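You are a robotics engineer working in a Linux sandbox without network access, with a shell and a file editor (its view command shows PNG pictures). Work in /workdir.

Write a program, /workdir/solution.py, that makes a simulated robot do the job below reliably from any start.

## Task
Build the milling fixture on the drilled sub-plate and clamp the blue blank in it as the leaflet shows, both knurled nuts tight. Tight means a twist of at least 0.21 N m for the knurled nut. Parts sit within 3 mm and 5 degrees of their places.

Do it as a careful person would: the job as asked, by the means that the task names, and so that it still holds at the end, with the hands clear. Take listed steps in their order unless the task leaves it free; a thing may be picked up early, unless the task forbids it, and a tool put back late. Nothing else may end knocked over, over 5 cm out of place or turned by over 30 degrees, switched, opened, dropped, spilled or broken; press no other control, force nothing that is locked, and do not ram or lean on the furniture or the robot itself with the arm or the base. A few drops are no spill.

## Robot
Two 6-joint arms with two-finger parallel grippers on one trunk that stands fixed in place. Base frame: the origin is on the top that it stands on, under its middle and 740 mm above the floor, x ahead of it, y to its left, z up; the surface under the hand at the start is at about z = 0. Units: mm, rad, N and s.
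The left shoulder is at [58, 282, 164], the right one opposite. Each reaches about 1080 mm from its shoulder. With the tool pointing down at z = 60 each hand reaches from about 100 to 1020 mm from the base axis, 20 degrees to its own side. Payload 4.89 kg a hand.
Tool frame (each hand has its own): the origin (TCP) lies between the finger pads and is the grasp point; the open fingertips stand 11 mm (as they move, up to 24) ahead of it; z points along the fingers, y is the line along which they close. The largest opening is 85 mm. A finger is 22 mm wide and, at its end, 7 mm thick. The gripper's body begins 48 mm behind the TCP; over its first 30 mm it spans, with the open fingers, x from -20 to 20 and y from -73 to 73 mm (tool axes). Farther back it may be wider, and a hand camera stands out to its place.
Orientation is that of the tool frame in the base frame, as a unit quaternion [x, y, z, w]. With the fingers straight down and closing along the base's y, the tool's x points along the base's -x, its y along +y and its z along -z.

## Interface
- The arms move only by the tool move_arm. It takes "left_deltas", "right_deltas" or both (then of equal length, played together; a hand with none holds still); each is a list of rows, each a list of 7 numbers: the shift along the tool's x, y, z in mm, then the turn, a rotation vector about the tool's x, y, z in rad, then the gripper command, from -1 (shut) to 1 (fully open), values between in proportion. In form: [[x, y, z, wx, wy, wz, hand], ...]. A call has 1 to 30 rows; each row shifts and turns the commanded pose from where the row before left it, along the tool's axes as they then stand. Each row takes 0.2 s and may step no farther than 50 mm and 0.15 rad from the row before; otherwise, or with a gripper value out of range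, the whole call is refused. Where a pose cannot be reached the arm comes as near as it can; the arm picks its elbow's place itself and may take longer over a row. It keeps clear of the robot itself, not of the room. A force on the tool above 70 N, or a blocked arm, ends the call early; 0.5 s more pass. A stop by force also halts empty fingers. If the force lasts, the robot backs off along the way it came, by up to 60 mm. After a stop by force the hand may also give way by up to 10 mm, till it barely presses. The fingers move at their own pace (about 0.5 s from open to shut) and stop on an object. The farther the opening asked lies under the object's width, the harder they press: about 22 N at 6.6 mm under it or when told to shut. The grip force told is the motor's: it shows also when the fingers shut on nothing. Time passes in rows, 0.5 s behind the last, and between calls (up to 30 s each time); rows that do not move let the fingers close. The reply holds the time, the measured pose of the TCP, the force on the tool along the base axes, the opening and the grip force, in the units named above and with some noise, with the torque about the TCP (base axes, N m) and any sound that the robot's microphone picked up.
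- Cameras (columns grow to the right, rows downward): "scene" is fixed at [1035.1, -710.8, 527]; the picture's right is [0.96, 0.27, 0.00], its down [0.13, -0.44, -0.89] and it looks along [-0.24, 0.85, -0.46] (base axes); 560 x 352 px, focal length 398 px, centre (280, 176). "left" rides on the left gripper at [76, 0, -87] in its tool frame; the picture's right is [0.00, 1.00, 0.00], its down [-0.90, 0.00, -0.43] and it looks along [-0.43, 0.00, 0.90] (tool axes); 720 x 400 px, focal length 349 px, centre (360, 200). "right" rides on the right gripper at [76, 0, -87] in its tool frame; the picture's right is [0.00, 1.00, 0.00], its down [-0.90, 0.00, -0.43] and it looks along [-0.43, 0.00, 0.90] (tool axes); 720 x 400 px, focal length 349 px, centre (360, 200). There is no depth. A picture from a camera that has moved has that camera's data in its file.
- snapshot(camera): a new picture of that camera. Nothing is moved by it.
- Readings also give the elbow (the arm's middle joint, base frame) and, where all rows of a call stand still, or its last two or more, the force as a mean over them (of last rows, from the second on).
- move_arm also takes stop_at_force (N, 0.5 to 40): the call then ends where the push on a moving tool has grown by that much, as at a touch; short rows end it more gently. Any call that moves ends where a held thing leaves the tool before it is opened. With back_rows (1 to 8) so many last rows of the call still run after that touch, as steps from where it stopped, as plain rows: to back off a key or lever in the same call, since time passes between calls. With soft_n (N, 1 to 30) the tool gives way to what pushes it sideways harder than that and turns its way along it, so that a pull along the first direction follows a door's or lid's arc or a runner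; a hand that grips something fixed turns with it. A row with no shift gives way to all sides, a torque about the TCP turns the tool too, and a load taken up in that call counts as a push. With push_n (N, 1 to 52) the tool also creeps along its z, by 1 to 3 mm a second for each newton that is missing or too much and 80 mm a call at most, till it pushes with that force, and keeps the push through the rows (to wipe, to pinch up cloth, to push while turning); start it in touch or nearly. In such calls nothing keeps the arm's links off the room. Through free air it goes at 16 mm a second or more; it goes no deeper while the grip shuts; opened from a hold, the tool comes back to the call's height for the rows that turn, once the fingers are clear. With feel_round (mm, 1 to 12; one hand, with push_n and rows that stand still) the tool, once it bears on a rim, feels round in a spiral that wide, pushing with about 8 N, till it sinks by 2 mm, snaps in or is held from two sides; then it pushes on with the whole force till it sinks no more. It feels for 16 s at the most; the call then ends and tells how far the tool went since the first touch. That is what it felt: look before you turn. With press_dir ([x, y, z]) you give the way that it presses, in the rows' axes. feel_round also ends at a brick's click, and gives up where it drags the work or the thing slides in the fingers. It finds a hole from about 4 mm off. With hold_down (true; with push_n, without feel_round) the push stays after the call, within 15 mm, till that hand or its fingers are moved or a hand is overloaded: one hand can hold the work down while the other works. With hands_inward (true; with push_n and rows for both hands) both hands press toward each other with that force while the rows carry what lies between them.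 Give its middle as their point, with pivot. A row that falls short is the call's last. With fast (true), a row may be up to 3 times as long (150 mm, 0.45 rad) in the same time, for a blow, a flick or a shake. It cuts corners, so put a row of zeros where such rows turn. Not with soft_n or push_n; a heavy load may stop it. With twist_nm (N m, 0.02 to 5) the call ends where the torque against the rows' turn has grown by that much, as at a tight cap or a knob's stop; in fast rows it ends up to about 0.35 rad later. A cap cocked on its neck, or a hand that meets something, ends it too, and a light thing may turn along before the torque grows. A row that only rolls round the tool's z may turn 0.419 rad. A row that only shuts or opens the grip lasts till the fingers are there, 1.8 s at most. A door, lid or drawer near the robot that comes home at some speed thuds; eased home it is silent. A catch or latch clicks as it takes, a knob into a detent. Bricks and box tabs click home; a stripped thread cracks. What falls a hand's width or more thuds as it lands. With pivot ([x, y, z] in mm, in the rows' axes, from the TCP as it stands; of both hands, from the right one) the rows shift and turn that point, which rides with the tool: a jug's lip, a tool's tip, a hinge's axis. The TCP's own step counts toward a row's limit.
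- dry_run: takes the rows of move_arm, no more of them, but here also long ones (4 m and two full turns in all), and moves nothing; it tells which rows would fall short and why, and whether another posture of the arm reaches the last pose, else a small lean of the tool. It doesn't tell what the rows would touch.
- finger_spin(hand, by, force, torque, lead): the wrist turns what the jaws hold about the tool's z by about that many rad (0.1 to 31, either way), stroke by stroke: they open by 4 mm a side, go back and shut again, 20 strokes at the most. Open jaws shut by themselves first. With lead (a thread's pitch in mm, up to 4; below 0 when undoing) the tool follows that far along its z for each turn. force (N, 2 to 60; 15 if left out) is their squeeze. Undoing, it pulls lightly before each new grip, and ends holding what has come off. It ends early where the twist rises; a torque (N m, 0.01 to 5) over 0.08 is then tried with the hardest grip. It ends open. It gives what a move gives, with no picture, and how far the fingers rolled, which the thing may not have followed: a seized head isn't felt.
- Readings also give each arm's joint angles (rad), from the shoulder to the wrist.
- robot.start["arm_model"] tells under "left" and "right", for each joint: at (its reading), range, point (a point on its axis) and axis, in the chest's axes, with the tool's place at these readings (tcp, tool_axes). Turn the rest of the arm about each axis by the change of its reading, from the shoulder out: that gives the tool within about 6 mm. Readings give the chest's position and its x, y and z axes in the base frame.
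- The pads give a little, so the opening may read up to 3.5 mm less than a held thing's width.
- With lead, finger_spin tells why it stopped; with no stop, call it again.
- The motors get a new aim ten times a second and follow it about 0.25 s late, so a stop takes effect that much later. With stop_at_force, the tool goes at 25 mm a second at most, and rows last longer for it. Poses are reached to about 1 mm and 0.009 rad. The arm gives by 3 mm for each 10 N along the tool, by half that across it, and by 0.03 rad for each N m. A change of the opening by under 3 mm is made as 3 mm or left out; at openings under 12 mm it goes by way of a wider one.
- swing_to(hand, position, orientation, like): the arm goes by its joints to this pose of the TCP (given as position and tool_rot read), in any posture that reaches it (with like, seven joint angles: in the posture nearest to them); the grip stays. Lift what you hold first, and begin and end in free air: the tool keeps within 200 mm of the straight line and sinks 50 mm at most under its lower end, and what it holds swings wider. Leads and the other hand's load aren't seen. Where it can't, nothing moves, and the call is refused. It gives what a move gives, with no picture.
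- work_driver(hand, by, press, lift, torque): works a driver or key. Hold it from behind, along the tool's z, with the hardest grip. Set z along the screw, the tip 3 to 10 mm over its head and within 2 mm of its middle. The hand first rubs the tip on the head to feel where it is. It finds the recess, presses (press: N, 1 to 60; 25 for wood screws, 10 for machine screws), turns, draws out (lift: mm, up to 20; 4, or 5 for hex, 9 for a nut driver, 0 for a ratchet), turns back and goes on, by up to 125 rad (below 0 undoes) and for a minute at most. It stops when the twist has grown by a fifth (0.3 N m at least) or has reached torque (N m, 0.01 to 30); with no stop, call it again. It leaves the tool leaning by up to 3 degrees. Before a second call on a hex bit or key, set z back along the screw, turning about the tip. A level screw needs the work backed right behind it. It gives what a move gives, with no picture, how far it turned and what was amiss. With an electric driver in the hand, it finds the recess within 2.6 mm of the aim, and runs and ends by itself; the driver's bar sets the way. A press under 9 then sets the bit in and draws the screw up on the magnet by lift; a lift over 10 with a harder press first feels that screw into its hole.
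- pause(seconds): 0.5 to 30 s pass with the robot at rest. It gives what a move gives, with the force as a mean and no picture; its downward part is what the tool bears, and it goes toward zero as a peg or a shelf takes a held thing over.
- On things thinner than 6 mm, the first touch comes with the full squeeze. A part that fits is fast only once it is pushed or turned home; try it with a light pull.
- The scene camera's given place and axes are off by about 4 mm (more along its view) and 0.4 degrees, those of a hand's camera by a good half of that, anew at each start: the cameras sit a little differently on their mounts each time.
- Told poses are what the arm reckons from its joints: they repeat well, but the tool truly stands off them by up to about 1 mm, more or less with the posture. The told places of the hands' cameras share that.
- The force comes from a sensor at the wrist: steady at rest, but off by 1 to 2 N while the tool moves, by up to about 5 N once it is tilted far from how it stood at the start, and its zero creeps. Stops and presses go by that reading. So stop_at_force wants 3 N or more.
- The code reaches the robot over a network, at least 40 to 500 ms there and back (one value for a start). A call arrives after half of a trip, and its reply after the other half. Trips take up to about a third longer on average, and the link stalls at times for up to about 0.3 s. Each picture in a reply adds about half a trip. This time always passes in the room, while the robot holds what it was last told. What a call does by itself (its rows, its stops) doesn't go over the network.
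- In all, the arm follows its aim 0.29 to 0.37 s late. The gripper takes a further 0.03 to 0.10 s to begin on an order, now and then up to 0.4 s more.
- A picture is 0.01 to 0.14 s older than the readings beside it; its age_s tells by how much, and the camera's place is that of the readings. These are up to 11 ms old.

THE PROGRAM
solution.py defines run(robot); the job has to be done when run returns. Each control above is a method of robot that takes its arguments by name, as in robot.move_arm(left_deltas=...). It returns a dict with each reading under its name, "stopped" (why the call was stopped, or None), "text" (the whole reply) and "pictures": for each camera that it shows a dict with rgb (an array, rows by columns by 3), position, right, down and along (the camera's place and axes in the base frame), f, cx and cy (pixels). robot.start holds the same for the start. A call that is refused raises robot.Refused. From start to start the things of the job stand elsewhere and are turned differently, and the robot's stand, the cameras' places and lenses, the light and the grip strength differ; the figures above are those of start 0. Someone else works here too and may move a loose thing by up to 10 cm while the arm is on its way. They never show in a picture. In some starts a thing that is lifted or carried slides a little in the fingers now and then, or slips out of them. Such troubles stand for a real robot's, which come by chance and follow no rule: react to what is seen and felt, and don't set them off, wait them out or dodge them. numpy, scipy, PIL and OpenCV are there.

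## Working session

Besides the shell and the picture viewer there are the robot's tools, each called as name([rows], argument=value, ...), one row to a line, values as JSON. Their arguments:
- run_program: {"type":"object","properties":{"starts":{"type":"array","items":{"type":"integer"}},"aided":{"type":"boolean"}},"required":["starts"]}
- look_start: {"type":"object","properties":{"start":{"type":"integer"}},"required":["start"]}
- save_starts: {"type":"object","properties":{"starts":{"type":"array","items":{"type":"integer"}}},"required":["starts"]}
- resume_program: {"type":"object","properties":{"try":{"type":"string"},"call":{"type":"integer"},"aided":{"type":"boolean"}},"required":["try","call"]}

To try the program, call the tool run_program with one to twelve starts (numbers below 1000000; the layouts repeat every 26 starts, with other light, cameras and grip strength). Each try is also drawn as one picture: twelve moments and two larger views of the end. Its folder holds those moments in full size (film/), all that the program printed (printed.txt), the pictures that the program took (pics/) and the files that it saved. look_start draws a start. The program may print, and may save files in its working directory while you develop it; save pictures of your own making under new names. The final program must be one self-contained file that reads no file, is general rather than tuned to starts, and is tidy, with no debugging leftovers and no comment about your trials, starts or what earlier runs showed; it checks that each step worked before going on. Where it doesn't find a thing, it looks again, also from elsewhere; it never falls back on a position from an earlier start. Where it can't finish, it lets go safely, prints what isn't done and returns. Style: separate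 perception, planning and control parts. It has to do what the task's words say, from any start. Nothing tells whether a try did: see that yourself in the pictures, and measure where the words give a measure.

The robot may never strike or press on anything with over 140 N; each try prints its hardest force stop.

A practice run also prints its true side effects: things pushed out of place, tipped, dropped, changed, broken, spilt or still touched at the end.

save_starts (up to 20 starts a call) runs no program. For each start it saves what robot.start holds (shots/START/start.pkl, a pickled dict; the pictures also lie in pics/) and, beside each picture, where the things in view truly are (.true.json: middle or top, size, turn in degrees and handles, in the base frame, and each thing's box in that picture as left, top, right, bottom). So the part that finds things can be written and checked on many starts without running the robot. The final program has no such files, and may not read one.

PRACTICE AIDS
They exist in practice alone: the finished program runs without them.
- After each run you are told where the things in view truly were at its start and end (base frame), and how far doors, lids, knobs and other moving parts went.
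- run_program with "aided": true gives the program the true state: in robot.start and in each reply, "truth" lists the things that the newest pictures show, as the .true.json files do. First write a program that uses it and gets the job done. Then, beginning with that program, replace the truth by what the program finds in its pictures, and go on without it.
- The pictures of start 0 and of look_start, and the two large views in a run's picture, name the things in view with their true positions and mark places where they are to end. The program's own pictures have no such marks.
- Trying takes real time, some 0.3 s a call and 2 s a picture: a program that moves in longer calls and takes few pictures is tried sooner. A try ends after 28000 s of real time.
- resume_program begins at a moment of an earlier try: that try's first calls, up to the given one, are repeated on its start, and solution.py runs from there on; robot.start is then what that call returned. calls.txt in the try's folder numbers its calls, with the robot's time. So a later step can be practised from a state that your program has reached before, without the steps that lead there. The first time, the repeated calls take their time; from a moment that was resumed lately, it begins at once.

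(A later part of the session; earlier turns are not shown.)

```bash
cd /workdir && cat src/c_planning.py
```

```text
# ======================================================================================
# Planning
# ======================================================================================

ROLL_LIMIT = 2.85
NEEDED = np.array([5.0, 8.0, 0.7])       # least spare reach, arm clearance and hand clearance
WANTED = np.array([35.0, 30.0, 6.0])     # more than this brings no further benefit
STANDOFF = 55.0                          # the hand looks at a part from this far back
PAD = 11.0                               # half the width of a finger
TIP_ROOM = 1.5                           # the fingertips stay this far above what a part rests on
MOST_FALL = 4.5                          # a part may be let go this far above its seat
MOST_LEAN = deg(58)


def tool_pose(position, yaw, lean=0.0):
    """The tool pointing down, turned by yaw and leaning about its closing axis, camera side low."""
    return pose(position, turn((0, 0, yaw)) @ turn((0, -lean, 0)) @ TOOL_DOWN)


class Reach:
    """Closed-form model of one arm with its elbow up, for reach and clearance."""

    def __init__(self, start, side):
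        model = start["arm_model"][side]
        base, shoulder, _, elbow, wrist, knuckle, roll = np.array(model["point"]) + start["chest position"]
        axes = unit(np.array(model["axis"]))
        self.base, self.outward = base, np.sign(base[1])
        self.upper, self.fore = (np.linalg.norm(np.cross(link, axes[1])) for link in (elbow - shoulder, wrist - elbow))
        self.upper_offset, self.fore_offset, self.hand_offset = (
            abs((point - base) @ axes[1]) for point in (shoulder, elbow, knuckle))
        self.neck = abs((roll - knuckle) @ axes[5])
        self.hand = abs((np.add(model["tcp"], start["chest position"]) - knuckle) @ axes[6])

    def solve(self, tools):
        """Spare reach, the wrist's roll and spheres round the links, for each tool pose."""
        along = tools[:, :3, 2]
        head = tools[:, :3, 3] - self.hand * along - self.base
        span = np.maximum(np.hypot(head[:, 0], head[:, 1]), self.hand_offset)
        heading = np.arctan2(head[:, 1], head[:, 0]) + self.outward * np.arcsin(self.hand_offset / span)
        ahead = np.stack([np.cos(heading), np.sin(heading), 0 * heading], 1)
        inward = self.outward * np.cross(ahead, UP)
        neck = self.outward * unit(np.cross(inward, along))
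        wrist = head - self.neck * neck - self.hand_offset * inward
        length = np.linalg.norm(wrist, axis=1)
        cosine = (self.upper ** 2 + length ** 2 - self.fore ** 2) / (2 * self.upper * length)
        rise = np.arctan2(wrist[:, 2], (wrist * ahead).sum(1)) + np.arccos(np.clip(cosine, -1, 1))
        elbow = self.upper * (np.cos(rise)[:, None] * ahead + np.sin(rise)[:, None] * UP)
        roll = np.arctan2(-(tools[:, :3, 1] * neck).sum(1), -(tools[:, :3, 0] * neck).sum(1))
        spare = np.min([self.upper + self.fore - length, length - 230, 300 * (ROLL_LIMIT - abs(roll))], axis=0)
        links = [(share * elbow + self.upper_offset * inward, 50 if share < 0.75 else 77)
                 for share in (0.25, 0.33, 0.41, 0.49, 0.57, 0.65, 0.73, 0.8, 0.87, 0.94, 1.0)]
        links += [(elbow + offset * inward, 66) for offset in (20, 55, 90)]
        links += [(elbow + share * (wrist - elbow) + self.fore_offset * inward, 62 - 14 * share)
                  for share in np.linspace(0, 1, 11)]
        links += [(wrist + offset * inward, 50) for offset in (-15, 50, 90, 130)]
        links += [(head - share * self.neck * neck, 48) for share in (0, 0.5, 1, 1.2)]
        centres = np.stack([centre for centre, _ in links], 1) + self.base
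        return spare, roll, heading, centres, np.array([radius for _, radius in links], float)

    def margins(self, tools, gap, obstacles, load=None):
        """Spare reach, arm clearance and hand clearance (n x 3); load is a Body in the tool frame."""
        tools = np.asarray(tools)
        spare, _, _, centres, radii = self.solve(tools)
        result = np.stack([spare, 0 * spare - 1, 0 * spare - 1], 1)
        live = spare > -30
        hand = np.vstack([finger_spheres(gap), PALM_SPHERES])
        if load is not None:
            hand = np.vstack([hand, np.pad(apply(load.pose, load.shape.skin), ((0, 0), (0, 1)))])
        parts = ((centres[live], radii), (on_all(tools[live], hand[:, :3]), hand[:, 3]))
        for column, (points, radii) in enumerate(parts if live.any() else (), 1):
            low, high = points.min(1) - radii.max() - 40, points.max(1) + radii.max() + 40
            clear = (points[..., 2] - radii).min(1)
            for body in obstacles:
                near = np.linalg.norm(np.clip(body.middle, low, high) - body.middle, axis=1) < body.shape.radius
                if near.any():
                    clear[near] = np.minimum(clear[near], body.distance(points[near], radii).min(1))
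            result[live, column] = clear
        return result

    def effort(self, tools, gap, obstacles, lift=0.0):
        """How awkward it is to work at each pose, coming and going; infinite where it cannot be done."""
        result = np.full(len(tools), np.inf)
        live = np.flatnonzero(np.all(self.margins(tools, gap, obstacles) >= NEEDED, axis=1))
        if len(live):
            tools = tools[live]
            ways = np.repeat(tools[:, None], 8, axis=1)
            shares = np.array([0.12, 0.35, 0.65, 1.0])
            ways[:, :4, :3, 3] -= STANDOFF * shares[:, None] * tools[:, None, :3, 2]
            ways[:, 4:, 2, 3] += np.maximum(6.0, lift * shares)
            least = self.margins(ways.reshape(-1, 4, 4), gap, obstacles).reshape(-1, 8, 3).min(1)
            cramped = 3 - np.sqrt(np.clip((least - NEEDED) / (WANTED - NEEDED), 0, 1)).sum(1)
            lean, camera_low = np.arccos(np.clip(-tools[:, 2, 2], -1, 1)), np.maximum(-tools[:, 2, 0] - 0.1, 0)
            strain = 0.9 * lean + 0.2 * (lean > 0.05) + 1.5 * camera_low + 0.1 * abs(self.solve(tools)[1])
            result[live] = np.where(np.all(least >= NEEDED, axis=1), cramped + strain, np.inf)
        return result

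    def coordinates(self, tool):
        """Position, lean vector and unwrapped yaw: straight lines in these keep the roll in range."""
        _, roll, heading, _, _ = self.solve(tool[None])
        lean = align(-UP, tool[:3, 2])
        yaw, guess = yaw_of(lean.T @ tool[:3, :3] @ TOOL_DOWN), heading[0] + roll[0]
        return np.array([*tool[:3, 3], *turn_vector(lean)[:2], guess + wrap(yaw - guess)])

    def line(self, start, goal, step=10.0, turn_step=0.05):
        """Evenly spaced poses after start, up to goal."""
        a, b = self.coordinates(start), self.coordinates(goal)
        count = int(max(np.linalg.norm(b[:3] - a[:3]) / step, np.linalg.norm(b[3:] - a[3:]) / turn_step)) + 1
        return [pose(c[:3], turn((c[3], c[4], 0)) @ turn((0, 0, c[5])) @ TOOL_DOWN)
                for c in np.linspace(a, b, count + 1)[1:]]

    def route(self, start, goal, gap, obstacles, load=None):
        """Waypoints of a short, clear way to the goal, or None."""
        needed = np.minimum((2.0, 8.0, 9.0), self.margins([start, goal], gap, obstacles, load).min(0) - 0.5)

        def clear(a, b):
            poses = self.line(a, b)
            return all(np.all(self.margins(some, gap, obstacles, load) >= needed) for some in (poses[::5], poses))

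        def exits(end):
            inward = unit((self.base - end[:3, 3]) * (1, 1, 0))
            spots = [shifted(end, height * UP + share * height * inward) for share in (0, 0.5, 1.2)
                     for height in (12, 25, 40, 60, 85, 120, 170, 230, 300) if end[2, 3] + height < 560]
            return [end] + [spot for spot in spots if clear(end, spot)]

        def length(stops):
            steps = np.diff([stop[:3, 3] for stop in stops], axis=0)
            return np.linalg.norm(steps, axis=1).sum()

        if clear(start, goal):
            return [goal]
        for first, last in sorted(itertools.product(exits(start), exits(goal)),
                                  key=lambda pair: length([start, *pair, goal])):
            if clear(first, last):
                return [stop for stop in (first, last) if stop is not start and stop is not goal] + [goal]
        return None


# Where each part can be pinched: the middle of a pair of its faces (y is the closing line), their
# distance, and how long a stretch of them the pads should cover.
ENDWISE = np.array([[0.0, 0, 1], [1, 0, 0], [0, 1, 0]])
CHEEKS = {
    "button": [(pose((0, 0, 6)), 16, 12), (pose((0, 0, 0), ENDWISE), 24, 7)],
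    "pin": [(pose((0, 0, 5)), 16, 10), (pose((0, 0, 8), ENDWISE), 40, 7)],
    "post": [(pose((0, 0, 24)), 20, 24), (pose((0, 0, 15.5), ENDWISE), 55, 7)],
    "blank": [(pose((0, 0, 14)), 54, 20), (pose((0, 0, 12), ENDWISE), 24, 20)],
    "strap": [(pose((-6, 0, 6)), 26, 12), (pose((-6, 0, 6), ENDWISE), 12, 12)],
    "washer": [(pose((0, 0, 4)), 23, 8)],
    "nut": [(pose((0, 0, 11.5)), 30, 13)],
}
ON_ITS_SIDE = turn((0, -np.pi / 2, 0))


def opening(width):
    return width + (8.0 if width < 21 else 11.0)


def rest_level(kind, frame):
    """The height of what a part rests on; an upright peg rests on its shoulder."""
    return frame[2, 3] if frame[2, 2] > 0.995 else apply(frame, SHAPES[kind].corners)[:, 2].min()


def tip_height(tools, widths):
    """The height of the fingertips' lowest corner."""
    return tools[..., 2, 3] + fingertip(widths) * tools[..., 2, 2] - PAD * abs(tools[..., 2, 0])


def pad_places(kind, cheeks, width, length, angle):
    """Tool poses that pinch a part from one direction, as (pose, weakness, whether it is the plain one).

    Besides the plain grip there are a higher one, two to the sides, and those that let the
    fingertips clear the table both before and after the part is turned over by a quarter.
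    """
    aim, spots = cheeks @ tool_pose((0, 0, 0), 0, angle), grid(14, 0.5, (1, 0, 0), (0, 0, 1))
    patch = apply(inverse(aim) @ cheeks, [(x, 0, z * length) for x in (-3, 0, 3) for z in np.linspace(-0.48, 0.48, 25)])
    cover = length * ((abs(spots[:, None, 0] - patch[:, 0]) < PAD) & (spots[:, None, 2] > patch[:, 2])).mean(1)
    tools = np.repeat(aim[None], len(spots), axis=0)
    tools[:, :3, 3] = apply(aim, spots - fingertip(width) * UP)
    rests = [pose(rotation=turn((0, quarter * np.pi / 2, 0)) @ cheeks[:3, :3].T) for quarter in range(4)]
    rooms = [tip_height(rest @ tools, width) - rest_level(kind, rest) - TIP_ROOM
             for rest in rests if (rest @ aim)[2, 2] < -np.cos(MOST_LEAN)]
    found = {}
    for room, *others in itertools.permutations(rooms):
        variants = [(room >= 0, 0), (room >= 3.5, 0), (room >= 0, -6), (room >= 0, 6)]
        variants += [((room >= 0) & (other >= -fall), 0) for other in others for fall in (0, MOST_FALL - 0.5)]
        for rank, (allowed, side) in enumerate(variants):
            best = (np.where(allowed, cover, -99) - 0.05 * (spots[:, 0] - side) ** 2 - 0.03 * abs(spots[:, 2] - 7)).argmax()
            if allowed[best] and cover[best] > 4.0:
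                weakness = 3 * max(0.0, 1 - cover[best] / min(length, 12)) + 0.5 * (rank > 0)
                found.setdefault(best, (tools[best], weakness, rank == 0))
    return found.values()


@dataclass
class Grips:
    """Ways to hold one kind of part: tool poses in the part's frame, with their properties."""
    tools: np.ndarray
    widths: np.ndarray
    weakness: np.ndarray
    plain: np.ndarray


@cache
def grips(kind):
    """All grips on a part; a round one is only approached from the side of its x axis."""
    found = []
    for (cheeks, width, length), flip in itertools.product(CHEEKS[kind], (0, np.pi)):
        for angle in deg(np.arange(-180, 180, 7.5)):
            for tool, weakness, plain in pad_places(kind, cheeks, width, length, angle):
                tool = tool @ flat_pose(0, 0, 0, flip)
                palm = SHAPES[kind].distance(apply(tool, PALM_SPHERES[:, :3])) - PALM_SPHERES[:, 3]
                if palm.min() > 1 and (kind in BLOCKS or tool[0, 2] < 1e-6):
                    found.append((tool, width, weakness, plain))
    return Grips(*map(np.array, zip(*found)))


def alike(kind, frame):
    """The poses that are as good as this one because of the part's symmetry."""
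    count = 2 if kind == "blank" else 24 if kind != "strap" and is_upright(frame) else 1
    return np.array([frame @ flat_pose(0, 0, 0, 2 * np.pi * i / count) for i in range(count)])


def clearing_height(kind, frame, obstacles):
    """How far a part is raised straight up to come well clear of where it rests."""
    heights = np.arange(14.0, 90.0, 2.0)
    return heights[np.argmax(support_gap(SHAPES[kind], [raised(frame, h) for h in heights], obstacles) > 11)]


@dataclass
class Option:
    """An arm among obstacles, where some leaflet stands may first have to be slid to other poses."""
    arm: object
    obstacles: list
    slides: dict

    def costs(self, kind, frame, wanted, shunned):
        """For each wanted grip: the cost of picking and of placing here, and the part's pose for it."""
        table, frames = grips(kind), alike(kind, frame)
        tools = frames[:, None] @ table.tools
        fall = np.maximum(rest_level(kind, frame) + TIP_ROOM - 0.4 - tip_height(tools, table.widths), 0)
        tools[..., 2, 3] += fall
        live = wanted & (tools[..., 2, 2] < -np.cos(MOST_LEAN)) & (abs(tools[..., 2, 1]) < 0.5) & (fall < MOST_FALL)
        cost, lift = np.full(live.shape, np.inf), clearing_height(kind, frame, self.obstacles)
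        for width in set(table.widths[live.any(0)]):
            some = live & (table.widths == width)
            cost[some] = self.arm.reach.effort(tools[some], opening(width), self.obstacles, lift)
        for tool in shunned:
            close = np.linalg.norm(tools[..., :3, 3] - tool[:3, 3], axis=-1) < 45
            cost += 3 * close * np.exp(8 * ((tools[..., :3, :3] * tool[:3, :3]).sum((-1, -2)) - 3))
        best = cost.argmin(0), np.arange(len(wanted))
        return np.where(fall[best] > 0, np.inf, cost[best]), cost[best] + 0.3 * fall[best], frames[best[0]]


@dataclass
class Move:
    """One move of a part from start to goal, with the hand's pose in the part's frame."""
    option: Option
    grip: np.ndarray
    width: float
    start: np.ndarray
    goal: np.ndarray
    cost: float = 0.0


def grips_at_goal(kind):
    """Which grips serve at a part's final place: a nut is turned about the tool's axis."""
    tools = grips(kind).tools
    return (kind != "nut") | ((tools[:, 2, 2] < -0.999) & (abs(tools[:, 0, 3]) < 0.1))


def plan_move(options, kind, source, goal, stops=(), plain=True, shunned=()):
    """The first of the cheapest chain of moves from source to goal, by way of stops; or None."""
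    table = grips(kind)
    wanted = table.plain | (not plain)

    def costs(frame, wanted):
        return [np.array(column) for column in
                zip(*(option.costs(kind, frame, some, shunned) for option, some in zip(options, wanted)))]

    first, _, starts = costs(source, [wanted] * len(options))
    if np.isinf(first).all():
        return None
    wanted = [wanted] * len(options) if stops else np.isfinite(first)
    places = [costs(goal, wanted & grips_at_goal(kind))] + [costs(stop, wanted) for stop in stops]
    picks, puts, ends = map(np.array, zip(*places))
    toll = 4.0 + table.weakness + [[2.0 * len(option.slides)] for option in options]
    to_go = np.array([0.0] + [np.inf] * len(stops))
    for _ in range(4):
        onward = puts + toll + to_go[:, None, None]
        to_go = np.minimum(to_go, (picks + onward.min(0)).min((1, 2)))
    total = first + onward
    place, option, grip = np.unravel_index(total.argmin(), total.shape)
    if np.isinf(total.min()):
        return None
    return Move(options[option], table.tools[grip], table.widths[grip], starts[option, grip], ends[place, option, grip],
                total.min())


def free_spots(kind, near, obstacles, count=11):
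    """Some points on the table, well spread, where a part has room; the nearest first."""
    points = np.array([(x, y, 0.0) for x in range(665, 950, 20) for y in range(-380, 470, 20)])
    room = np.min([body.distance(points + 10 * UP, horizon=120.0) for body in obstacles], axis=0)
    points, spots = points[room > SHAPES[kind].radius + 22], []
    for point in points[np.argsort(np.linalg.norm(points[:, :2] - near[:2], axis=1))]:
        if len(spots) < count and all(np.linalg.norm(point - spot) > 95 for spot in spots):
            spots.append(point)
    return spots


def table_stops(kind, spots, on_side):
    """Poses in which a part can be set down at these spots, the right way up or on its side."""
    if kind == "washer" if on_side else kind in PEGS:
        return []
    rest = pose(rotation=ON_ITS_SIDE if on_side else None)
    rest = shifted(rest, -apply(rest, SHAPES[kind].middle) * (1, 1, 0) - rest_level(kind, rest) * UP)
    yaws = np.arange(0, 180 if kind == "blank" else 360, 30) if on_side or kind in BLOCKS else [0]
    return [flat_pose(*spot, deg(yaw)) @ rest for spot in spots for yaw in yaws]


def slides_freely(shape, start, end, obstacles, margin):
    """Whether a part can be slid over the table from one pose to the other."""
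    shift, angle = end[:3, 3] - start[:3, 3], wrap(yaw_of(end) - yaw_of(start))
    frames = np.array([nudged(start, share * np.array([*shift, 0, 0, angle])) for share in np.linspace(0, 1, 12)])
    points = on_all(frames, shape.skin)
    for body in obstacles:
        clear = body.distance(points).min(1)
        if clear.min() < min(margin, clear[0] - 0.5):
            return False
    return True


PRESSES = {"blank": (0.0, 70.0), "strap": (-10.0, 40.0)}      # where along the part, and the fingers' gap


def presses(kind, frame):
    """Tool poses, in a flat part's frame, that set both open fingertips on its top face."""
    along, gap = PRESSES[kind]
    top = (*apply(frame, (along, 0, 0))[:2], apply(frame, SHAPES[kind].corners)[:, 2].max())
    return np.array([inverse(frame) @ tool_pose(top, yaw_of(frame) + deg(side + skew), lean)
                     @ pose((-PAD * np.sign(lean), 0, -fingertip(gap)))
                     for lean in deg([0, 12, 22, 30, 36, 44, -22, -36, -44, -52])
                     for side in (-90, 90) for skew in np.array([-1, -0.5, 0, 0.5, 1]) * SHAPES[kind].high[1]])


def plan_drag(option, kind, source, goal):
    """How to slide a flat part under two fingertips to a spot from which it can go to its goal, or None."""
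    reach, shape, table, gap = option.arm.reach, SHAPES[kind], grips(kind), PRESSES[kind][1]
    held = presses(kind, source)
    pressing = reach.effort(source @ held, gap, option.obstacles) + abs(held[:, 1, 1])
    placing = option.costs(kind, goal, table.plain, ())[1]
    if np.isinf(pressing).all() or np.isinf(placing).all():
        return None
    moves = sorted((np.linalg.norm(shift) / 120 + 3 * abs(angle), (*shift, 0, 0, angle))
                   for shift in grid(220, 20) for angle in deg([0, 15, -15, 30, -30, 45, -45])
                   if shift @ (reach.base - source[:3, 3]) >= 0 and shift[0] <= 0 and shift.any())
    spots = np.array([nudged(source, np.array(move)) for _, move in moves])
    spare = np.max([reach.solve(spots @ turned @ grip)[0] for turned in alike(kind, np.eye(4))
                    for grip in table.tools[np.isfinite(placing)]], axis=0)
    roomy = (pair for pair in itertools.compress(zip(moves, spots), spare > 25)
             if support_gap(shape, [raised(pair[1], 30.0), pair[1]], option.obstacles)[0] > 20
             and slides_freely(shape, source, pair[1], option.obstacles, 9.0))
    best = None
    for (cost, _), spot in itertools.islice(roomy, 150):
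        cost += (option.costs(kind, spot, np.isfinite(placing), ())[0] + placing).min()
        if cost < (best.cost if best else np.inf):
            effort = pressing + reach.effort(spot @ held, gap, option.obstacles)
            if np.isfinite(effort.min()):
                best = Move(option, held[effort.argmin()], gap, source, spot, cost)
    return best


def drag_path(start, goal):
    """Poses of a dragged part; it follows a turn only while it also slides, so long turns go in circles."""
    shift, angle = goal[:3, 3] - start[:3, 3], wrap(yaw_of(goal) - yaw_of(start))
    circles = int(np.ceil(max(0.0, 400 * abs(angle) - np.linalg.norm(shift)) / 30))
    count = int(np.linalg.norm(shift) / 4) + 10 * circles + 1
    path = []
    for share in np.linspace(0, 1, count + 1)[1:]:
        phase = 2 * np.pi * circles * share
        wobble = 5.0 * (np.sin(phase) * np.cross(UP, unit(shift)) + (1 - np.cos(phase)) * unit(shift))
        path.append(nudged(start, np.array([*(share * shift + wobble), 0, 0, share * angle])))
    return path


STAND_GAP = 50.0


def plan_slide(reach, stand, goal, obstacles):
    """The hand's pose on the top edge of a leaflet stand, in its frame, for sliding it to its goal; or None."""
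    down = unit(STAND_FOOT - STAND_TOP)
    held = np.array([pose(STAND_TOP, np.stack([side, np.cross(down, side), down], 1))
                     for side in (np.array([0.0, 1, 0]), np.array([0.0, -1, 0]))])
    effort = sum(reach.effort(end @ held, STAND_GAP, obstacles + [Body("stand", end)]) for end in (stand.pose, goal))
    if np.isinf(effort.min()) or not slides_freely(stand.shape, stand.pose, goal, obstacles, 10.0):
        return None
    return held[effort.argmin()]


def plan_view(reach, mount, start, point, distance, obstacles, earlier=(), yaws=deg(np.arange(-150, 151, 30))):
    """A handy tool pose that shows a point clear of the fingers, unlike the earlier views; or None."""
    ahead = apply(mount, unit(np.array([0, -0.14, 1])) * distance)
    choices = np.array([(yaw, lean) for yaw in yaws for lean in deg([-18, -9, 0, 10, 20, 30])])
    tools = np.array([tool_pose(point, yaw, lean) @ pose(-ahead) for yaw, lean in choices])
    clear = np.all(reach.margins(tools, 85.0, obstacles) > (15, 15, 25), axis=1)
    cost = 0.3 * abs(choices[:, 0] - reach.coordinates(start)[5]) + 0.2 * abs(choices[:, 0]) + 2 * choices[:, 1]
    eyes = (tools @ mount)[:, :3, 3]
    if earlier:
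        likeness = np.max([unit(eyes - point) @ unit(view.eye - point) for view in earlier], axis=0)
        cost -= 7 * np.minimum(np.arccos(np.minimum(likeness, 1)), 0.7)
        for body in obstacles:
            back = inverse(body.pose)
            if body.distance(point[None])[0] > 2:
                cost += 4 * body.shape.hides(apply(back, point), apply(back, eyes), 0.0)
    return tools[clear][cost[clear].argmin()] if clear.any() else None
```

```bash
cd /workdir && cat src/d_control.py
```

```text
# ======================================================================================
# Control
# ======================================================================================

class Setback(Exception):
    """A step did not work out; it may be tried again after a new look."""


class Arm:
    """One arm with its gripper and hand camera."""

    def __init__(self, robot, side):
        self.robot, self.side = robot, side
        self.reach = Reach(robot.start, side)
        self.error = np.eye(4)                  # takes the poses that this arm tells to the common frame
        self.read(robot.start)
        self.command = 1.0
        self.load, self.width = None, 0.0       # the held part, in the tool frame, and its width
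        self.mount = inverse(self.tool) @ View(robot.start["pictures"][side]).told
        self.mount_error = np.eye(4)
        self.palette = None

    def read(self, reply):
        def own(name):
            return reply[f"{self.side}_{name}"]

        self.tool = self.error @ pose(own("position"), Rotation.from_quat(own("tool_rot")).as_matrix())
        self.gap, self.joints, self.stopped = own("finger_gap"), own("joint angles"), reply["stopped"]

    @property
    def height(self):
        return self.tool[2, 3]

    def correct(self, error):
        self.error, self.tool = error @ self.error, error @ self.tool

    def order(self, control, **arguments):
        try:
            self.read(control(**arguments))
        except self.robot.Refused as refusal:
            raise Setback(f"the {self.side} arm refused: {refusal}") from refusal

    def look(self):
        picture = self.robot.snapshot(camera=self.side)["pictures"][self.side]
        view = View(picture, self.mount_error, gap=self.gap, palette=self.palette, arm_error=self.error)
        view.tool = self.tool = view.told @ inverse(self.mount)
        return view

    def play(self, poses, rest=2, **options):
        """Moves through the poses, one to a row, and rests. Returns whether it ran to its end."""
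        steps = [inverse(a) @ b for a, b in zip([self.tool, *poses], poses)] + [np.eye(4)] * rest
        rows = [[*map(float, step[:3, 3]), *map(float, turn_vector(step[:3, :3])), self.command] for step in steps]
        for first in range(0, len(rows), 30):
            self.order(self.robot.move_arm, **{f"{self.side}_deltas": rows[first:first + 30]}, **options)
            if self.stopped:
                return False
        return True

    def follow(self, poses):
        if not self.play(poses):
            raise Setback(f"the {self.side} arm was stopped on its way: {self.stopped}")

    def go(self, goal, step=12.0, turn_step=0.07):
        self.follow(self.reach.line(self.tool, goal, step, turn_step))

    def settle(self, goal):
        """Goes a short way, and corrects what the joints' play leaves over."""
        for _ in range(3):
            self.go(goal)
            miss = inverse(goal) @ self.tool
            if np.linalg.norm(miss[:3, 3]) < 0.7 and np.linalg.norm(turn_vector(miss[:3, :3])) < 0.012:
                break

    def travel(self, goal, obstacles, gap=None):
        """Goes to a pose by a clear route, gently if it carries something, and arrives with that gap."""
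        if gap is not None and gap < self.gap - 3:
            self.open(gap)
        way = self.reach.route(self.tool, goal, self.gap, obstacles, self.load)
        if way is None:
            raise Setback(f"no clear way for the {self.side} arm")
        for stop in way:
            self.go(stop, *((24.0, 0.09) if self.load else (36.0, 0.13)))
        if gap is not None and abs(gap - self.gap) > 1:
            self.open(gap)

    def withdraw(self, obstacles):
        """Draws the empty hand back along its fingers, or upward if there is no room for that."""
        ways = [backed(self.tool, STANDOFF), raised(self.tool, 40.0), backed(self.tool, 25.0), raised(self.tool, 15.0)]
        free = np.all(self.reach.margins(ways, self.gap, obstacles) > 0, axis=1)
        self.go(ways[free.argmax() if free.any() else -1], 8.0)

    def probe(self, goal, force=5.0):
        """Creeps toward a pose until it touches something. Returns how far short it stayed."""
        self.play(self.reach.line(self.tool, goal, 2.5), rest=1, stop_at_force=force)
        return float(np.linalg.norm(goal[:3, 3] - self.tool[:3, 3]))

    def feel_down(self, force=10.0, width=4.0):
        """Presses the held part down, feeling round for the hole if it bears on a rim."""
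        down = [float(v) for v in -self.tool[2, :3]]
        self.play([], rest=4, push_n=force, feel_round=width, press_dir=down)

    def open(self, gap):
        self.command, self.load = float(np.clip(gap / 42.5 - 1, -1, 1)), None
        self.play([], rest=1)
        self.play([], rest=2)

    def shut(self, width):
        """Shuts the fingers. Returns whether they hold something of that width."""
        self.command, self.width = -1.0, width
        self.play([], rest=1)
        self.play([], rest=2)
        return self.holds()

    def holds(self):
        return max(1.0, self.width - 3.6) < self.gap < self.width + 2.0

    def roll(self, angle, **options):
        """Turns the tool about its own axis."""
        count = int(abs(angle) / 0.14) + 1
        self.play([self.tool @ flat_pose(0, 0, 0, a) for a in np.linspace(0, angle, count + 1)[1:]], **options)

    def spin(self, torque, lead):
        """Runs a nut down by some turns and ends open. Returns whether the twist rose to that torque."""
        self.order(self.robot.finger_spin, hand=self.side, by=19.0, force=15.0, torque=torque, lead=lead)
        self.command, self.load = float(self.gap / 42.5 - 1), None
        return "rose to the torque" in (self.stopped or "")

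    def unfold(self):
        """Rises clear of the table, and changes to the posture that the planner knows if need be."""
        self.play([raised(self.tool, h) for h in np.linspace(0, max(0.0, 450 - self.height), 12)[1:]])
        above_base = self.reach.base + (140, 180 * self.reach.outward, 436)
        for position in (above_base, above_base + (0, 0, 80), above_base + (100, 60 * self.reach.outward, 0)):
            if abs(self.joints[0]) < np.pi / 2 and self.joints[5] > 0:
                return
            with suppress(Setback):
                self.order(self.robot.swing_to, hand=self.side, position=position.tolist(), orientation=[0, 1, 0, 0],
                           like=[0, 0, 0, 1.5, 1.5, np.pi / 2, 0])
```

```bash
cd /workdir && sed -n 1,290p src/e_job.py
```

```text
# ======================================================================================
# The job
# ======================================================================================

NUT_TORQUE, NUT_PITCH = 0.32, 1.25
ASIDE = -95.0           # a stand with its middle at this y is out of the left arm's way
MOST_MOVES = 16         # for one step of the leaflet
TABLE_SPOTS = [(850, 110), (900, 340), (700, 340), (970, 80), (850, 480), (700, 100), (650, 500)]
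RACK_SPOTS = [(840, -190), (690, -150), (960, -140), (750, -340), (920, -340)]
STAND_SPOTS = [(540, 90), (230, 110)]
NEAR_SPOTS = [(520, 360), (520, -300), (520, 90)]

# The leaflet's steps: each part with its place in the plate's frame.
STEPS = ([("button", pose((*at, PLATE_TOP))) for at in BUTTON_HOLES]
         + [("pin", pose((*at, PLATE_TOP))) for at in PIN_HOLES]
         + [("post", pose((*at, PLATE_TOP))) for at in POST_HOLES]
         + [("blank", pose((0, 0, 36)))]
         + [("strap", flat_pose(*at, 60, np.pi * (at[0] > 0)) @ pose((-STRAP_STUD_HOLE, 0, 0))) for at in STUDS[::-1]]
         + [("washer", pose((*at, 72))) for at in STUDS[::-1]]
         + [("nut", pose((*at, 80))) for at in STUDS[::-1]])


def sits_at(kind, frame, goal, above=2.5):
    """Whether a part at this pose counts as being at the goal."""
    angle = min(np.linalg.norm(turn_vector(like[:3, :3].T @ frame[:3, :3])) for like in alike(kind, goal))
    square = angle < deg(5) if kind in BLOCKS else frame[:3, 2] @ goal[:3, 2] > np.cos(deg(5))
    return square and apart(frame, goal) < 3.5 and -2.5 < frame[2, 3] - goal[2, 3] < above


class Workplace:
    """What is known of the things on the table, and the looking that keeps it true."""

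    def __init__(self, robot):
        self.left, self.right = Arm(robot, "left"), Arm(robot, "right")
        self.active = self.left
        self.plate = self.rack = None
        self.stands = {}        # each leaflet stand, with the pose it was found in
        self.holes = []         # poses in which a peg stands in the rack or the plate
        self.loose = []         # parts that have been found but are not yet in their places
        self.latest = None      # the one of them that was found or set down last
        self.placed = []
        self.steps = list(STEPS)

    def bodies(self, without=None):
        known = [self.plate, self.rack, *self.stands, *self.loose, *self.placed]
        return [body for body in known if body is not None and body is not without]

    def missing(self):
        return Counter(kind for kind, _ in self.steps) - Counter(part.kind for part in self.loose)

    def book(self, part):
        self.loose.append(part)
        self.latest = part
        return part

    def park(self, arm):
        home = tool_pose(arm.reach.base + (490, 30 * arm.reach.outward, 286), 0.0)
        if np.linalg.norm(home[:3, 3] - arm.tool[:3, 3]) > 10:
            arm.travel(home, self.bodies())

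    def use(self, arm):
        """Gets the other arm out of this one's way."""
        self.park(self.right if arm is self.left else self.left)
        self.active = arm

    def view_of(self, point, distance, arms=None, **options):
        """A picture of a point by the first of these arms that can take one, or None."""
        for arm in arms or sorted((self.left, self.right), key=lambda arm: arm is not self.active):
            tool = plan_view(arm.reach, arm.mount, arm.tool, np.array(point), distance, self.bodies(), **options)
            if tool is not None:
                self.use(arm)
                arm.travel(tool, self.bodies(), 85.0)
                arm.play([], rest=1)
                return arm.look()
        return None

    def views_of(self, spots, distance, arms=None, rounds=2):
        """Pictures of one spot after another, and then of each again from elsewhere."""
        taken = {spot: [] for spot in spots}
        for spot in spots * rounds:
            view = self.view_of(spot, distance, arms, earlier=taken[spot])
            if view:
                taken[spot].append(view)
                yield view

    # ---- the first look round

    def survey(self):
        for arm in (self.left, self.right):
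            arm.unfold()
        self.survey_plate()
        sightings = [self.survey_stand(spot) for spot in STAND_SPOTS]
        self.calibrate(self.left)
        for stand, view in filter(None, sightings):
            view.camera = view.told @ self.left.mount_error
            self.stands[stand] = stand.pose = refit_stand(view, stand.pose)[0]
        self.survey_loose()
        self.calibrate(self.right)
        self.survey_rack()

    def survey_plate(self):
        for distance in (620, 560):
            for view in self.views_of(on_table(TABLE_SPOTS), distance, [self.left], 1):
                frame = find_plate(view)
                if frame is not None:
                    self.plate = Body("plate", frame)
                    return
        raise Setback("the sub-plate was not found")

    def survey_stand(self, spot):
        for view in self.views_of([(spot[0], spot[1] + aside, 130) for aside in (0, 90, -90)], 500, [self.left]):
            stand = find_stand(view, self.bodies())
            if stand:
                self.stands[stand] = stand.pose
                return stand, view
        return None

    def calibrate(self, arm):
        """Finds a camera's true mounting; the right arm is then matched to the left by the sub-plate."""
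        toward = unit((self.plate.middle - arm.reach.base) * (1, 1, 0))
        heading = np.arctan2(toward[1], toward[0])
        views = [self.view_of(self.plate.middle - 45 * toward, distance, [arm], yaws=[heading + deg(yaw)])
                 for distance, yaw in ((360, 0), (260, 0), (260, 70), (260, -70))]
        views = [view for view in views if view]
        mount_error, frame, quality = calibrate(views, self.plate.pose, list(self.stands))
        if quality < GOOD_FIT:
            raise Setback(f"the {arm.side} camera could not be matched to the sub-plate")
        arm.mount_error, arm.palette = mount_error, Palette.around(views[0], frame)
        if arm is self.left:
            self.plate.pose = frame
        arm.correct(self.plate.pose @ inverse(frame))

    def survey_loose(self):
        """Looks over the table until every part that lies on it has been seen."""
        wanted = sorted(kind for kind, _ in STEPS if kind not in PEGS)
        fixed, found = [self.plate, *self.stands], []
        for view in self.views_of(on_table(TABLE_SPOTS), 400, [self.left], 1):
            found += find_loose(view, fixed)
            self.loose = []
            for _, body in sorted(found, key=lambda item: -item[0]):
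                if self.missing()[body.kind] and all(apart(body.pose, other.pose) > 18 for other in self.loose):
                    self.loose.append(body)
            if sorted(body.kind for body in self.loose) == wanted:
                return

    def survey_rack(self):
        self.rack = next(filter(None, map(find_rack, self.views_of(on_table(RACK_SPOTS), 380, [self.right]))), None)
        if self.rack is None:
            raise Setback("the rack was not found")
        counts, pegs = Counter(kind for kind, _ in STEPS if kind in PEGS), []
        for view in self.views_of([tuple(self.rack.middle)], 260, [self.right], 3):
            pegs = max(pegs, find_pegs(view, self.rack, counts), key=len)
            if len(pegs) == counts.total():
                break
        self.loose += pegs
        self.holes = [peg.pose for peg in pegs] + [self.plate.pose @ place for kind, place in STEPS if kind in PEGS]

    # ---- keeping track of the parts

    def sight(self, arm, part, span=6.0, yaw_span=deg(4)):
        """Updates a part's pose from the hand's camera. Returns whether it is about where it was."""
        view, turns = arm.look(), part.kind in BLOCKS or not is_upright(part.pose)
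        frame, quality = locate(view, part.kind, part.pose, self.bodies(part), span, yaw_span * turns)
        if quality < (0.5 if part.kind in BLOCKS else 0.35):
            return False
        ray = unit(frame[:3, 3] - view.eye)
        grazing, ahead = np.clip((0.55 + ray[2]) / 0.3, 0, 1), unit(ray * (1, 1, 0))
        part.pose = shifted(frame, grazing * ((part.pose - frame)[:3, 3] @ ahead) * ahead)
        return True

    def inspect(self, point, expected=False):
        """Looks at a point from several sides and books a missing part that lies there. Returns it."""
        views, centres = [], []
        for _ in range(3):
            view = self.view_of(point, 270, earlier=views)
            if view:
                strays = [p for p in find_strays(view, self.bodies()) if np.linalg.norm(p - point) < 60]
                if not (strays or views or expected):
                    return None
                point = min(strays, key=lambda stray: np.linalg.norm(stray - point), default=point)
                views.append(view)
                centres.append(point)
        places = [("peg", hole) for hole in self.holes] + [(kind, self.plate.pose @ at) for kind, at in self.steps]
        for first, centre in enumerate(centres if len(views) > 1 else ()):
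            fits = []
            for kind in self.missing():
                guesses = [frame for name, frame in places if name in (kind, "peg" * (kind in PEGS))
                           and np.linalg.norm(frame[:2, 3] - centre[:2]) < 25]
                fits.append((kind, *identify(views[first:] + views[:first], kind, centre, self.bodies(), guesses)))
            kind, frame, quality = max(fits, key=lambda fit: fit[2])
            if quality > GOOD_FIT:
                return self.book(Body(kind, frame))
        return None

    def forget_moved(self, view):
        """Strikes off the loose parts that this view should show and does not."""
        for part in list(self.loose):
            others = self.bodies(part)
            if view.shows(apply(part.pose, part.shape.skin), others).mean() > 0.9 and part.distance(view.eye[None]) < 480:
                if locate(view, part.kind, part.pose, others, 4.0)[1] < 0.25:
                    self.loose.remove(part)

    def search(self, near):
        """Looks for the missing parts, first round a point and then farther and farther from it."""
        spots = on_table([near[:2], *TABLE_SPOTS, *RACK_SPOTS, *NEAR_SPOTS])
        spots.sort(key=lambda spot: np.linalg.norm(np.subtract(spot, near)))
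        dismissed = []
        for view in self.views_of(spots[:1] + spots, 380):
            self.forget_moved(view)
            for point in sorted(find_strays(view, self.bodies()), key=lambda point: np.linalg.norm(point - near)):
                known = sum(np.linalg.norm(point - other) < 30 for other in dismissed) > 1
                if 380 < point[0] < 1100 and -480 < point[1] < 560 and not known and not self.inspect(point):
                    dismissed.append(point)
                if not self.missing():
                    return


def on_table(spots):
    return [(float(x), float(y), 0.0) for x, y in spots]


class Job(Workplace):
    """Builds the fixture step by step, and picks up again after a setback."""

    def __init__(self, robot):
        super().__init__(robot)
        self.last_seen = np.array((*TABLE_SPOTS[0], 0.0))       # where a missing part is looked for first
        self.shunned = []                                       # hand poses that have failed in this step

    # ---- the leaflet stands

    def slide_once(self, stand, goal):
        """Slides a leaflet stand by its top edge, taking just its weight, and looks where it ends."""
        arm = self.left
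        self.use(arm)
        grip = plan_slide(arm.reach, stand, goal, self.bodies(stand))
        if grip is None:
            raise Setback("a leaflet stand cannot be slid")
        grasp = stand.pose @ grip
        arm.travel(backed(grasp, STANDOFF), self.bodies(), STAND_GAP)
        arm.settle(backed(grasp, STANDOFF))
        if arm.probe(grasp, 4.0) < 5 and arm.shut(3.0):
            with suppress(Setback):
                arm.go(raised(arm.tool, 2.0))
                arm.go(raised(goal @ grip, 2.0), 10.0, 0.02)
                arm.go(raised(arm.tool, -2.0))
            moved = arm.tool @ inverse(grip)
            stand.pose = flat_pose(*moved[:2, 3], 0, yaw_of(moved))
        arm.open(STAND_GAP)
        arm.go(backed(arm.tool, STANDOFF))
        for view in self.views_of([tuple(stand.middle)], 500, [arm], 3):
            frame, quality = refit_stand(view, stand.pose)
            found = Body("stand", frame) if quality > GOOD_FIT else find_stand(view, self.bodies(stand))
            if found:
                stand.pose = found.pose
                return

    def slide(self, stand, goal):
        for _ in range(4):
            if apart(stand.pose, goal) < 15 and abs(wrap(yaw_of(stand.pose) - yaw_of(goal))) < deg(8):
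                return
            self.slide_once(stand, goal)
        raise Setback("a leaflet stand does not stay where it is slid")

    def options(self, part):
        """Both arms as things stand, then each with some of the stands slid out of its way."""
        aside = {stand: shifted(home, (0, ASIDE - home[1, 3], 0)) for stand, home in self.stands.items()}
        found = []
        for arm, wanted in ((self.right, self.stands), (self.left, aside)):
            movable = [stand for stand in wanted if apart(stand.pose, wanted[stand]) > 30]
            for count in range(len(movable) + 1):
                for group in itertools.combinations(movable, count):
                    obstacles = [Body("stand", wanted[body]) if body in group else body for body in self.bodies(part)]
                    found.append(Option(arm, obstacles, {stand: wanted[stand] for stand in group}))
        return sorted(found, key=lambda option: len(option.slides))

    # ---- handling the parts

    def reach_for(self, part, move, gap):
        """Comes up to a part, looks at it afresh and returns the hand's pose on it.

        The part is off the books from here on, until it has been seen at rest again.
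        """
        arm = move.option.arm
        self.use(arm)
        part.pose = move.start
        arm.travel(backed(part.pose @ move.grip, STANDOFF), self.bodies(), gap)
        there = self.sight(arm, part)
```

```bash
cd /workdir && sed -n 290,530p src/e_job.py
```

```text
        there = self.sight(arm, part)
        grasp, self.last_seen = part.pose @ move.grip, part.middle
        if there and np.any(arm.reach.margins([grasp], gap, self.bodies(part)) < (1.0, 3.0, -0.3)):
            raise Setback(f"the {part.kind} needs another grip")
        self.loose.remove(part)
        if not there:
            raise Setback(f"the {part.kind} is not where it was")
        arm.settle(backed(grasp, 30.0))
        return grasp

    def grasp(self, part, move):
        arm = move.option.arm
        grasp = self.reach_for(part, move, opening(move.width))
        if arm.probe(grasp, 6.0) > 3:
            raise Setback(f"the fingers met something on their way to the {part.kind}")
        arm.settle(grasp)
        if not arm.shut(move.width):
            raise Setback(f"the fingers missed the {part.kind}")
        arm.load = Body(part.kind, shifted(inverse(move.grip), (inverse(arm.tool) @ grasp)[:3, 3] * (1, 0, 1)))

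    def line_up(self, arm, goal, height):
        """Brings the held part over its goal by sight. Returns the hand's pose with the part home."""
        arm.travel(raised(goal @ inverse(arm.load.pose), height), self.bodies())
        if not arm.holds():
            raise Setback(f"the {arm.load.kind} has slipped out of the fingers")
        arm.play([], rest=1)
        view = arm.look()
        arm.load.pose = find_held(view, arm.load)[0]
        for base in (self.plate, self.rack):
            if base.distance(goal[None, :3, 3] * (1, 1, 0)) <= 0:
                blockers = self.bodies(base) + [Body(arm.load.kind, view.tool @ arm.load.pose)]
                seen, quality = refine([view], base.shape, base.pose, blockers, (1.5, 1.5, 0.7, 0, 0, 0.003),
                                       reaches=(9, 6, 4, 3, 2, 1.5))
                goal = seen @ inverse(base.pose) @ goal if quality > 0.35 else goal
        home = goal @ inverse(arm.load.pose)
        arm.settle(raised(home, height - 5))
        return home

    def put(self, arm, goal):
        """Sets the held part down at its goal, feeling for the hole or stud if there is one."""
        kind = arm.load.kind
        height, fitted = clearing_height(kind, goal, self.bodies()), rest_level(kind, goal) > 1
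        floor = (goal @ inverse(arm.load.pose))[2, 3]       # the hand's height at the end if nothing has slid
        for _ in range(3):
            home = self.line_up(arm, goal, height)
            arm.probe(raised(home, min(floor - home[2, 3], 0) - 3.0))
            if fitted and arm.height - floor > 6.0:
                arm.feel_down()
            if fitted and 1.5 < arm.height - floor < 7.0:
                arm.probe(raised(arm.tool, -10.0), 10.0)
            if arm.height < max(floor + 7.0, home[2, 3] + 3.0) and arm.holds():
                return self.release(arm, kind, goal, home)
            arm.go(raised(arm.tool, home[2, 3] + height - arm.height), 5.0)
        raise Setback(f"the {kind} does not go home")

    def release(self, arm, kind, goal, home):
        """Lets go of a part and books it where it is seen; looks closely unless it was felt to seat."""
        part, seated = Body(kind, goal), abs(arm.height - home[2, 3]) < 3.0
        self.last_seen = part.middle
        arm.open(opening(arm.width))
        arm.withdraw(self.bodies() + [part])
        if seated and self.sight(arm, part, 4.0) and sits_at(kind, part.pose, goal):
            part.pose = goal if rest_level(kind, goal) > RACK_TOP + 1 else part.pose
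            return self.book(part)
        return self.inspect(self.last_seen, expected=True)

    def screw_on(self, arm, goal):
        """Starts the held nut on its stud, then runs it down."""
        home = self.line_up(arm, goal, clearing_height("nut", goal, self.bodies()) + 2)
        arm.probe(raised(home, 2.0), 4.0)
        arm.feel_down(6.0, 3.0)
        arm.roll(min(4.5, ROLL_LIMIT + arm.reach.solve(arm.tool[None])[1][0]), push_n=5.0)
        if not arm.holds() or apart(arm.tool, home) > 4.5:
            raise Setback("the nut did not start on its stud")
        return self.tighten(arm, goal, home)

    def tighten(self, arm, goal, home):
        """Spins the nut down until the wrist has felt the full twist twice in a row."""
        self.last_seen, felt = goal[:3, 3], []
        while len(felt) < 8 and arm.height > home[2, 3] - 6:
            felt.append(arm.spin(NUT_TORQUE, NUT_PITCH))
            if felt[-2:] == [True, True]:
                return self.release(arm, "nut", goal, raised(home, 0.5))
        raise Setback("the nut does not come tight")

    def drag(self, part, move):
        """Slides a flat part over the table under two fingertips."""
        arm = move.option.arm
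        touch = self.reach_for(part, move, move.width)
        arm.settle(raised(touch, 6.0))
        arm.probe(raised(touch, -6.0), 4.0)
        if abs(arm.height - touch[2, 3]) > 4.5:
            raise Setback(f"the fingers did not land on the {part.kind}")
        arm.go(raised(arm.tool, -3.5))
        arm.follow([frame @ inverse(part.pose) @ arm.tool for frame in drag_path(part.pose, move.goal)])
        arm.go(raised(arm.tool, 10.0))
        part.pose = move.goal
        self.last_seen = part.middle
        arm.withdraw(self.bodies() + [part])
        return self.book(part) if self.sight(arm, part, 14.0, deg(24)) else None

    def let_go(self, arm):
        """Empties the hand without dropping anything, and draws it back."""
        if arm.load is not None:
            self.last_seen = arm.tool[:3, 3] * (1, 1, 0)
            if arm.gap > 2:
                with suppress(Setback):
                    self.set_aside(arm)
        if arm.command == -1.0:
            arm.open(opening(arm.gap) + 4)
        with suppress(Setback):
            arm.withdraw(self.bodies())

    def set_aside(self, arm):
        """Lowers whatever the hand holds onto a free spot of the table."""
        load = Body(arm.load.kind, arm.tool @ arm.load.pose)
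        drop = apply(load.pose, load.shape.corners)[:, 2].min()
        for spot in free_spots(load.kind, load.middle, self.bodies()):
            tool = shifted(arm.tool, spot - load.middle * (1, 1, 0) - drop * UP)
            if np.all(arm.reach.margins([raised(tool, 5.0), raised(tool, 30.0)], 85.0, self.bodies()) > 0):
                arm.travel(raised(tool, 30.0), self.bodies())
                arm.probe(raised(tool, -20.0))
                self.last_seen = spot
                return

    # ---- the leaflet's steps

    def plan(self, part, goal):
        """The part's next move: straight to its goal if that can be done, else toward it."""
        kind, options = part.kind, self.options(part)
        usual = [option for option in options if not (option.slides and kind in PEGS)]
        spots = free_spots(kind, goal[:3, 3], [body for option in options for body in option.obstacles])
        stops = table_stops(kind, spots, on_side=False)
        if kind in PEGS:
            others = [body for body in self.loose + self.placed if body is not part]
            stops = [hole for hole in self.holes if apart(hole, part.pose) > 5 and apart(hole, goal) > 5
                     and all(body.distance(hole[None, :3, 3] + 5 * UP) > 13 for body in others)]
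        for some_options, some_stops, plain in ((usual, [], True), (usual, stops, True), (options, [], False),
                                                (options, stops + table_stops(kind, spots, on_side=True), False)):
            move = plan_move(some_options, kind, part.pose, goal, some_stops, plain, self.shunned)
            if move is not None:
                return move, False
        for option in options if kind in BLOCKS and is_upright(part.pose) else ():
            move = plan_drag(option, kind, part.pose, goal)
            if move is not None:
                return move, True
        return None, False

    def advance(self, kind, goal):
        """Moves a part of this kind toward its goal. Returns it once it is seen to be there."""
        parts = [part for part in self.loose if part.kind == kind]
        for part in sorted(parts, key=lambda part: (part is not self.latest, apart(part.pose, goal))):
            if kind != "nut" and sits_at(kind, part.pose, goal):
                return part
            on_stud = kind == "nut" and sits_at(kind, part.pose, goal, above=10.0)
            if on_stud:
                move, dragged = plan_move(self.options(part), kind, part.pose, goal, plain=True), False
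            else:
                move, dragged = self.plan(part, goal)
            if move is not None:
                break
        else:
            raise Setback(f"no hand can take a {kind} to its place")
        for stand, there in move.option.slides.items():
            self.slide(stand, there)
        arm = move.option.arm
        self.shunned.append(move.start @ move.grip)
        if dragged:
            part = self.drag(part, move)
        else:
            self.grasp(part, move)
            if on_stud:
                part = self.tighten(arm, goal, goal @ move.grip)
            else:
                arm.go(raised(arm.tool, clearing_height(kind, part.pose, self.bodies())), 5.0)
                screws = kind == "nut" and sits_at(kind, move.goal, goal)
                part = (self.screw_on if screws else self.put)(arm, move.goal)
        self.shunned.pop()
        return part if part is not None and part.kind == kind and sits_at(kind, part.pose, goal) else None

    def do_step(self, kind, goal):
        self.shunned, given_up = [], Counter()
        for _ in range(MOST_MOVES):
            try:
                if self.missing() - given_up:
                    self.search(self.last_seen)
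                    given_up = self.missing()
                if all(part.kind != kind for part in self.loose):
                    break
                part = self.advance(kind, goal)
                if part is not None:
                    return part
            except Setback as trouble:
                print(f"Trying again: {trouble}.")
                self.let_go(self.active)
        raise Setback(f"a {kind} could not be put in its place")

    def build(self):
        while self.steps:
            kind, place = self.steps[0]
            part = self.do_step(kind, self.plate.pose @ place)
            self.loose.remove(part)
            self.placed.append(part)
            self.steps.pop(0)

    def tidy_up(self):
        """Slides the leaflet stands back and takes the hands clear."""
        for stand, home in self.stands.items():
            self.slide(stand, home)
        for arm in (self.left, self.right):
            self.park(arm)


def persist(job, action, tries):
    """Does something, again after a setback. Returns whether it was done."""
    for _ in range(tries):
        try:
            action()
            return True
        except Setback as trouble:
            print(f"Setback: {trouble}.")
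            with suppress(Setback):
                job.let_go(job.active)
    return False


def run(robot):
    job = Job(robot)
    if persist(job, job.survey, 3):
        persist(job, job.build, 1)
    if not persist(job, job.tidy_up, 3):
        print("Not done: the leaflet stands may not be back in their places.")
    if job.steps:
        print("Not done: still to be fitted are", ", ".join(kind for kind, _ in job.steps) + ".")
    else:
        print("Done: the fixture is built and both nuts are tight.")
```

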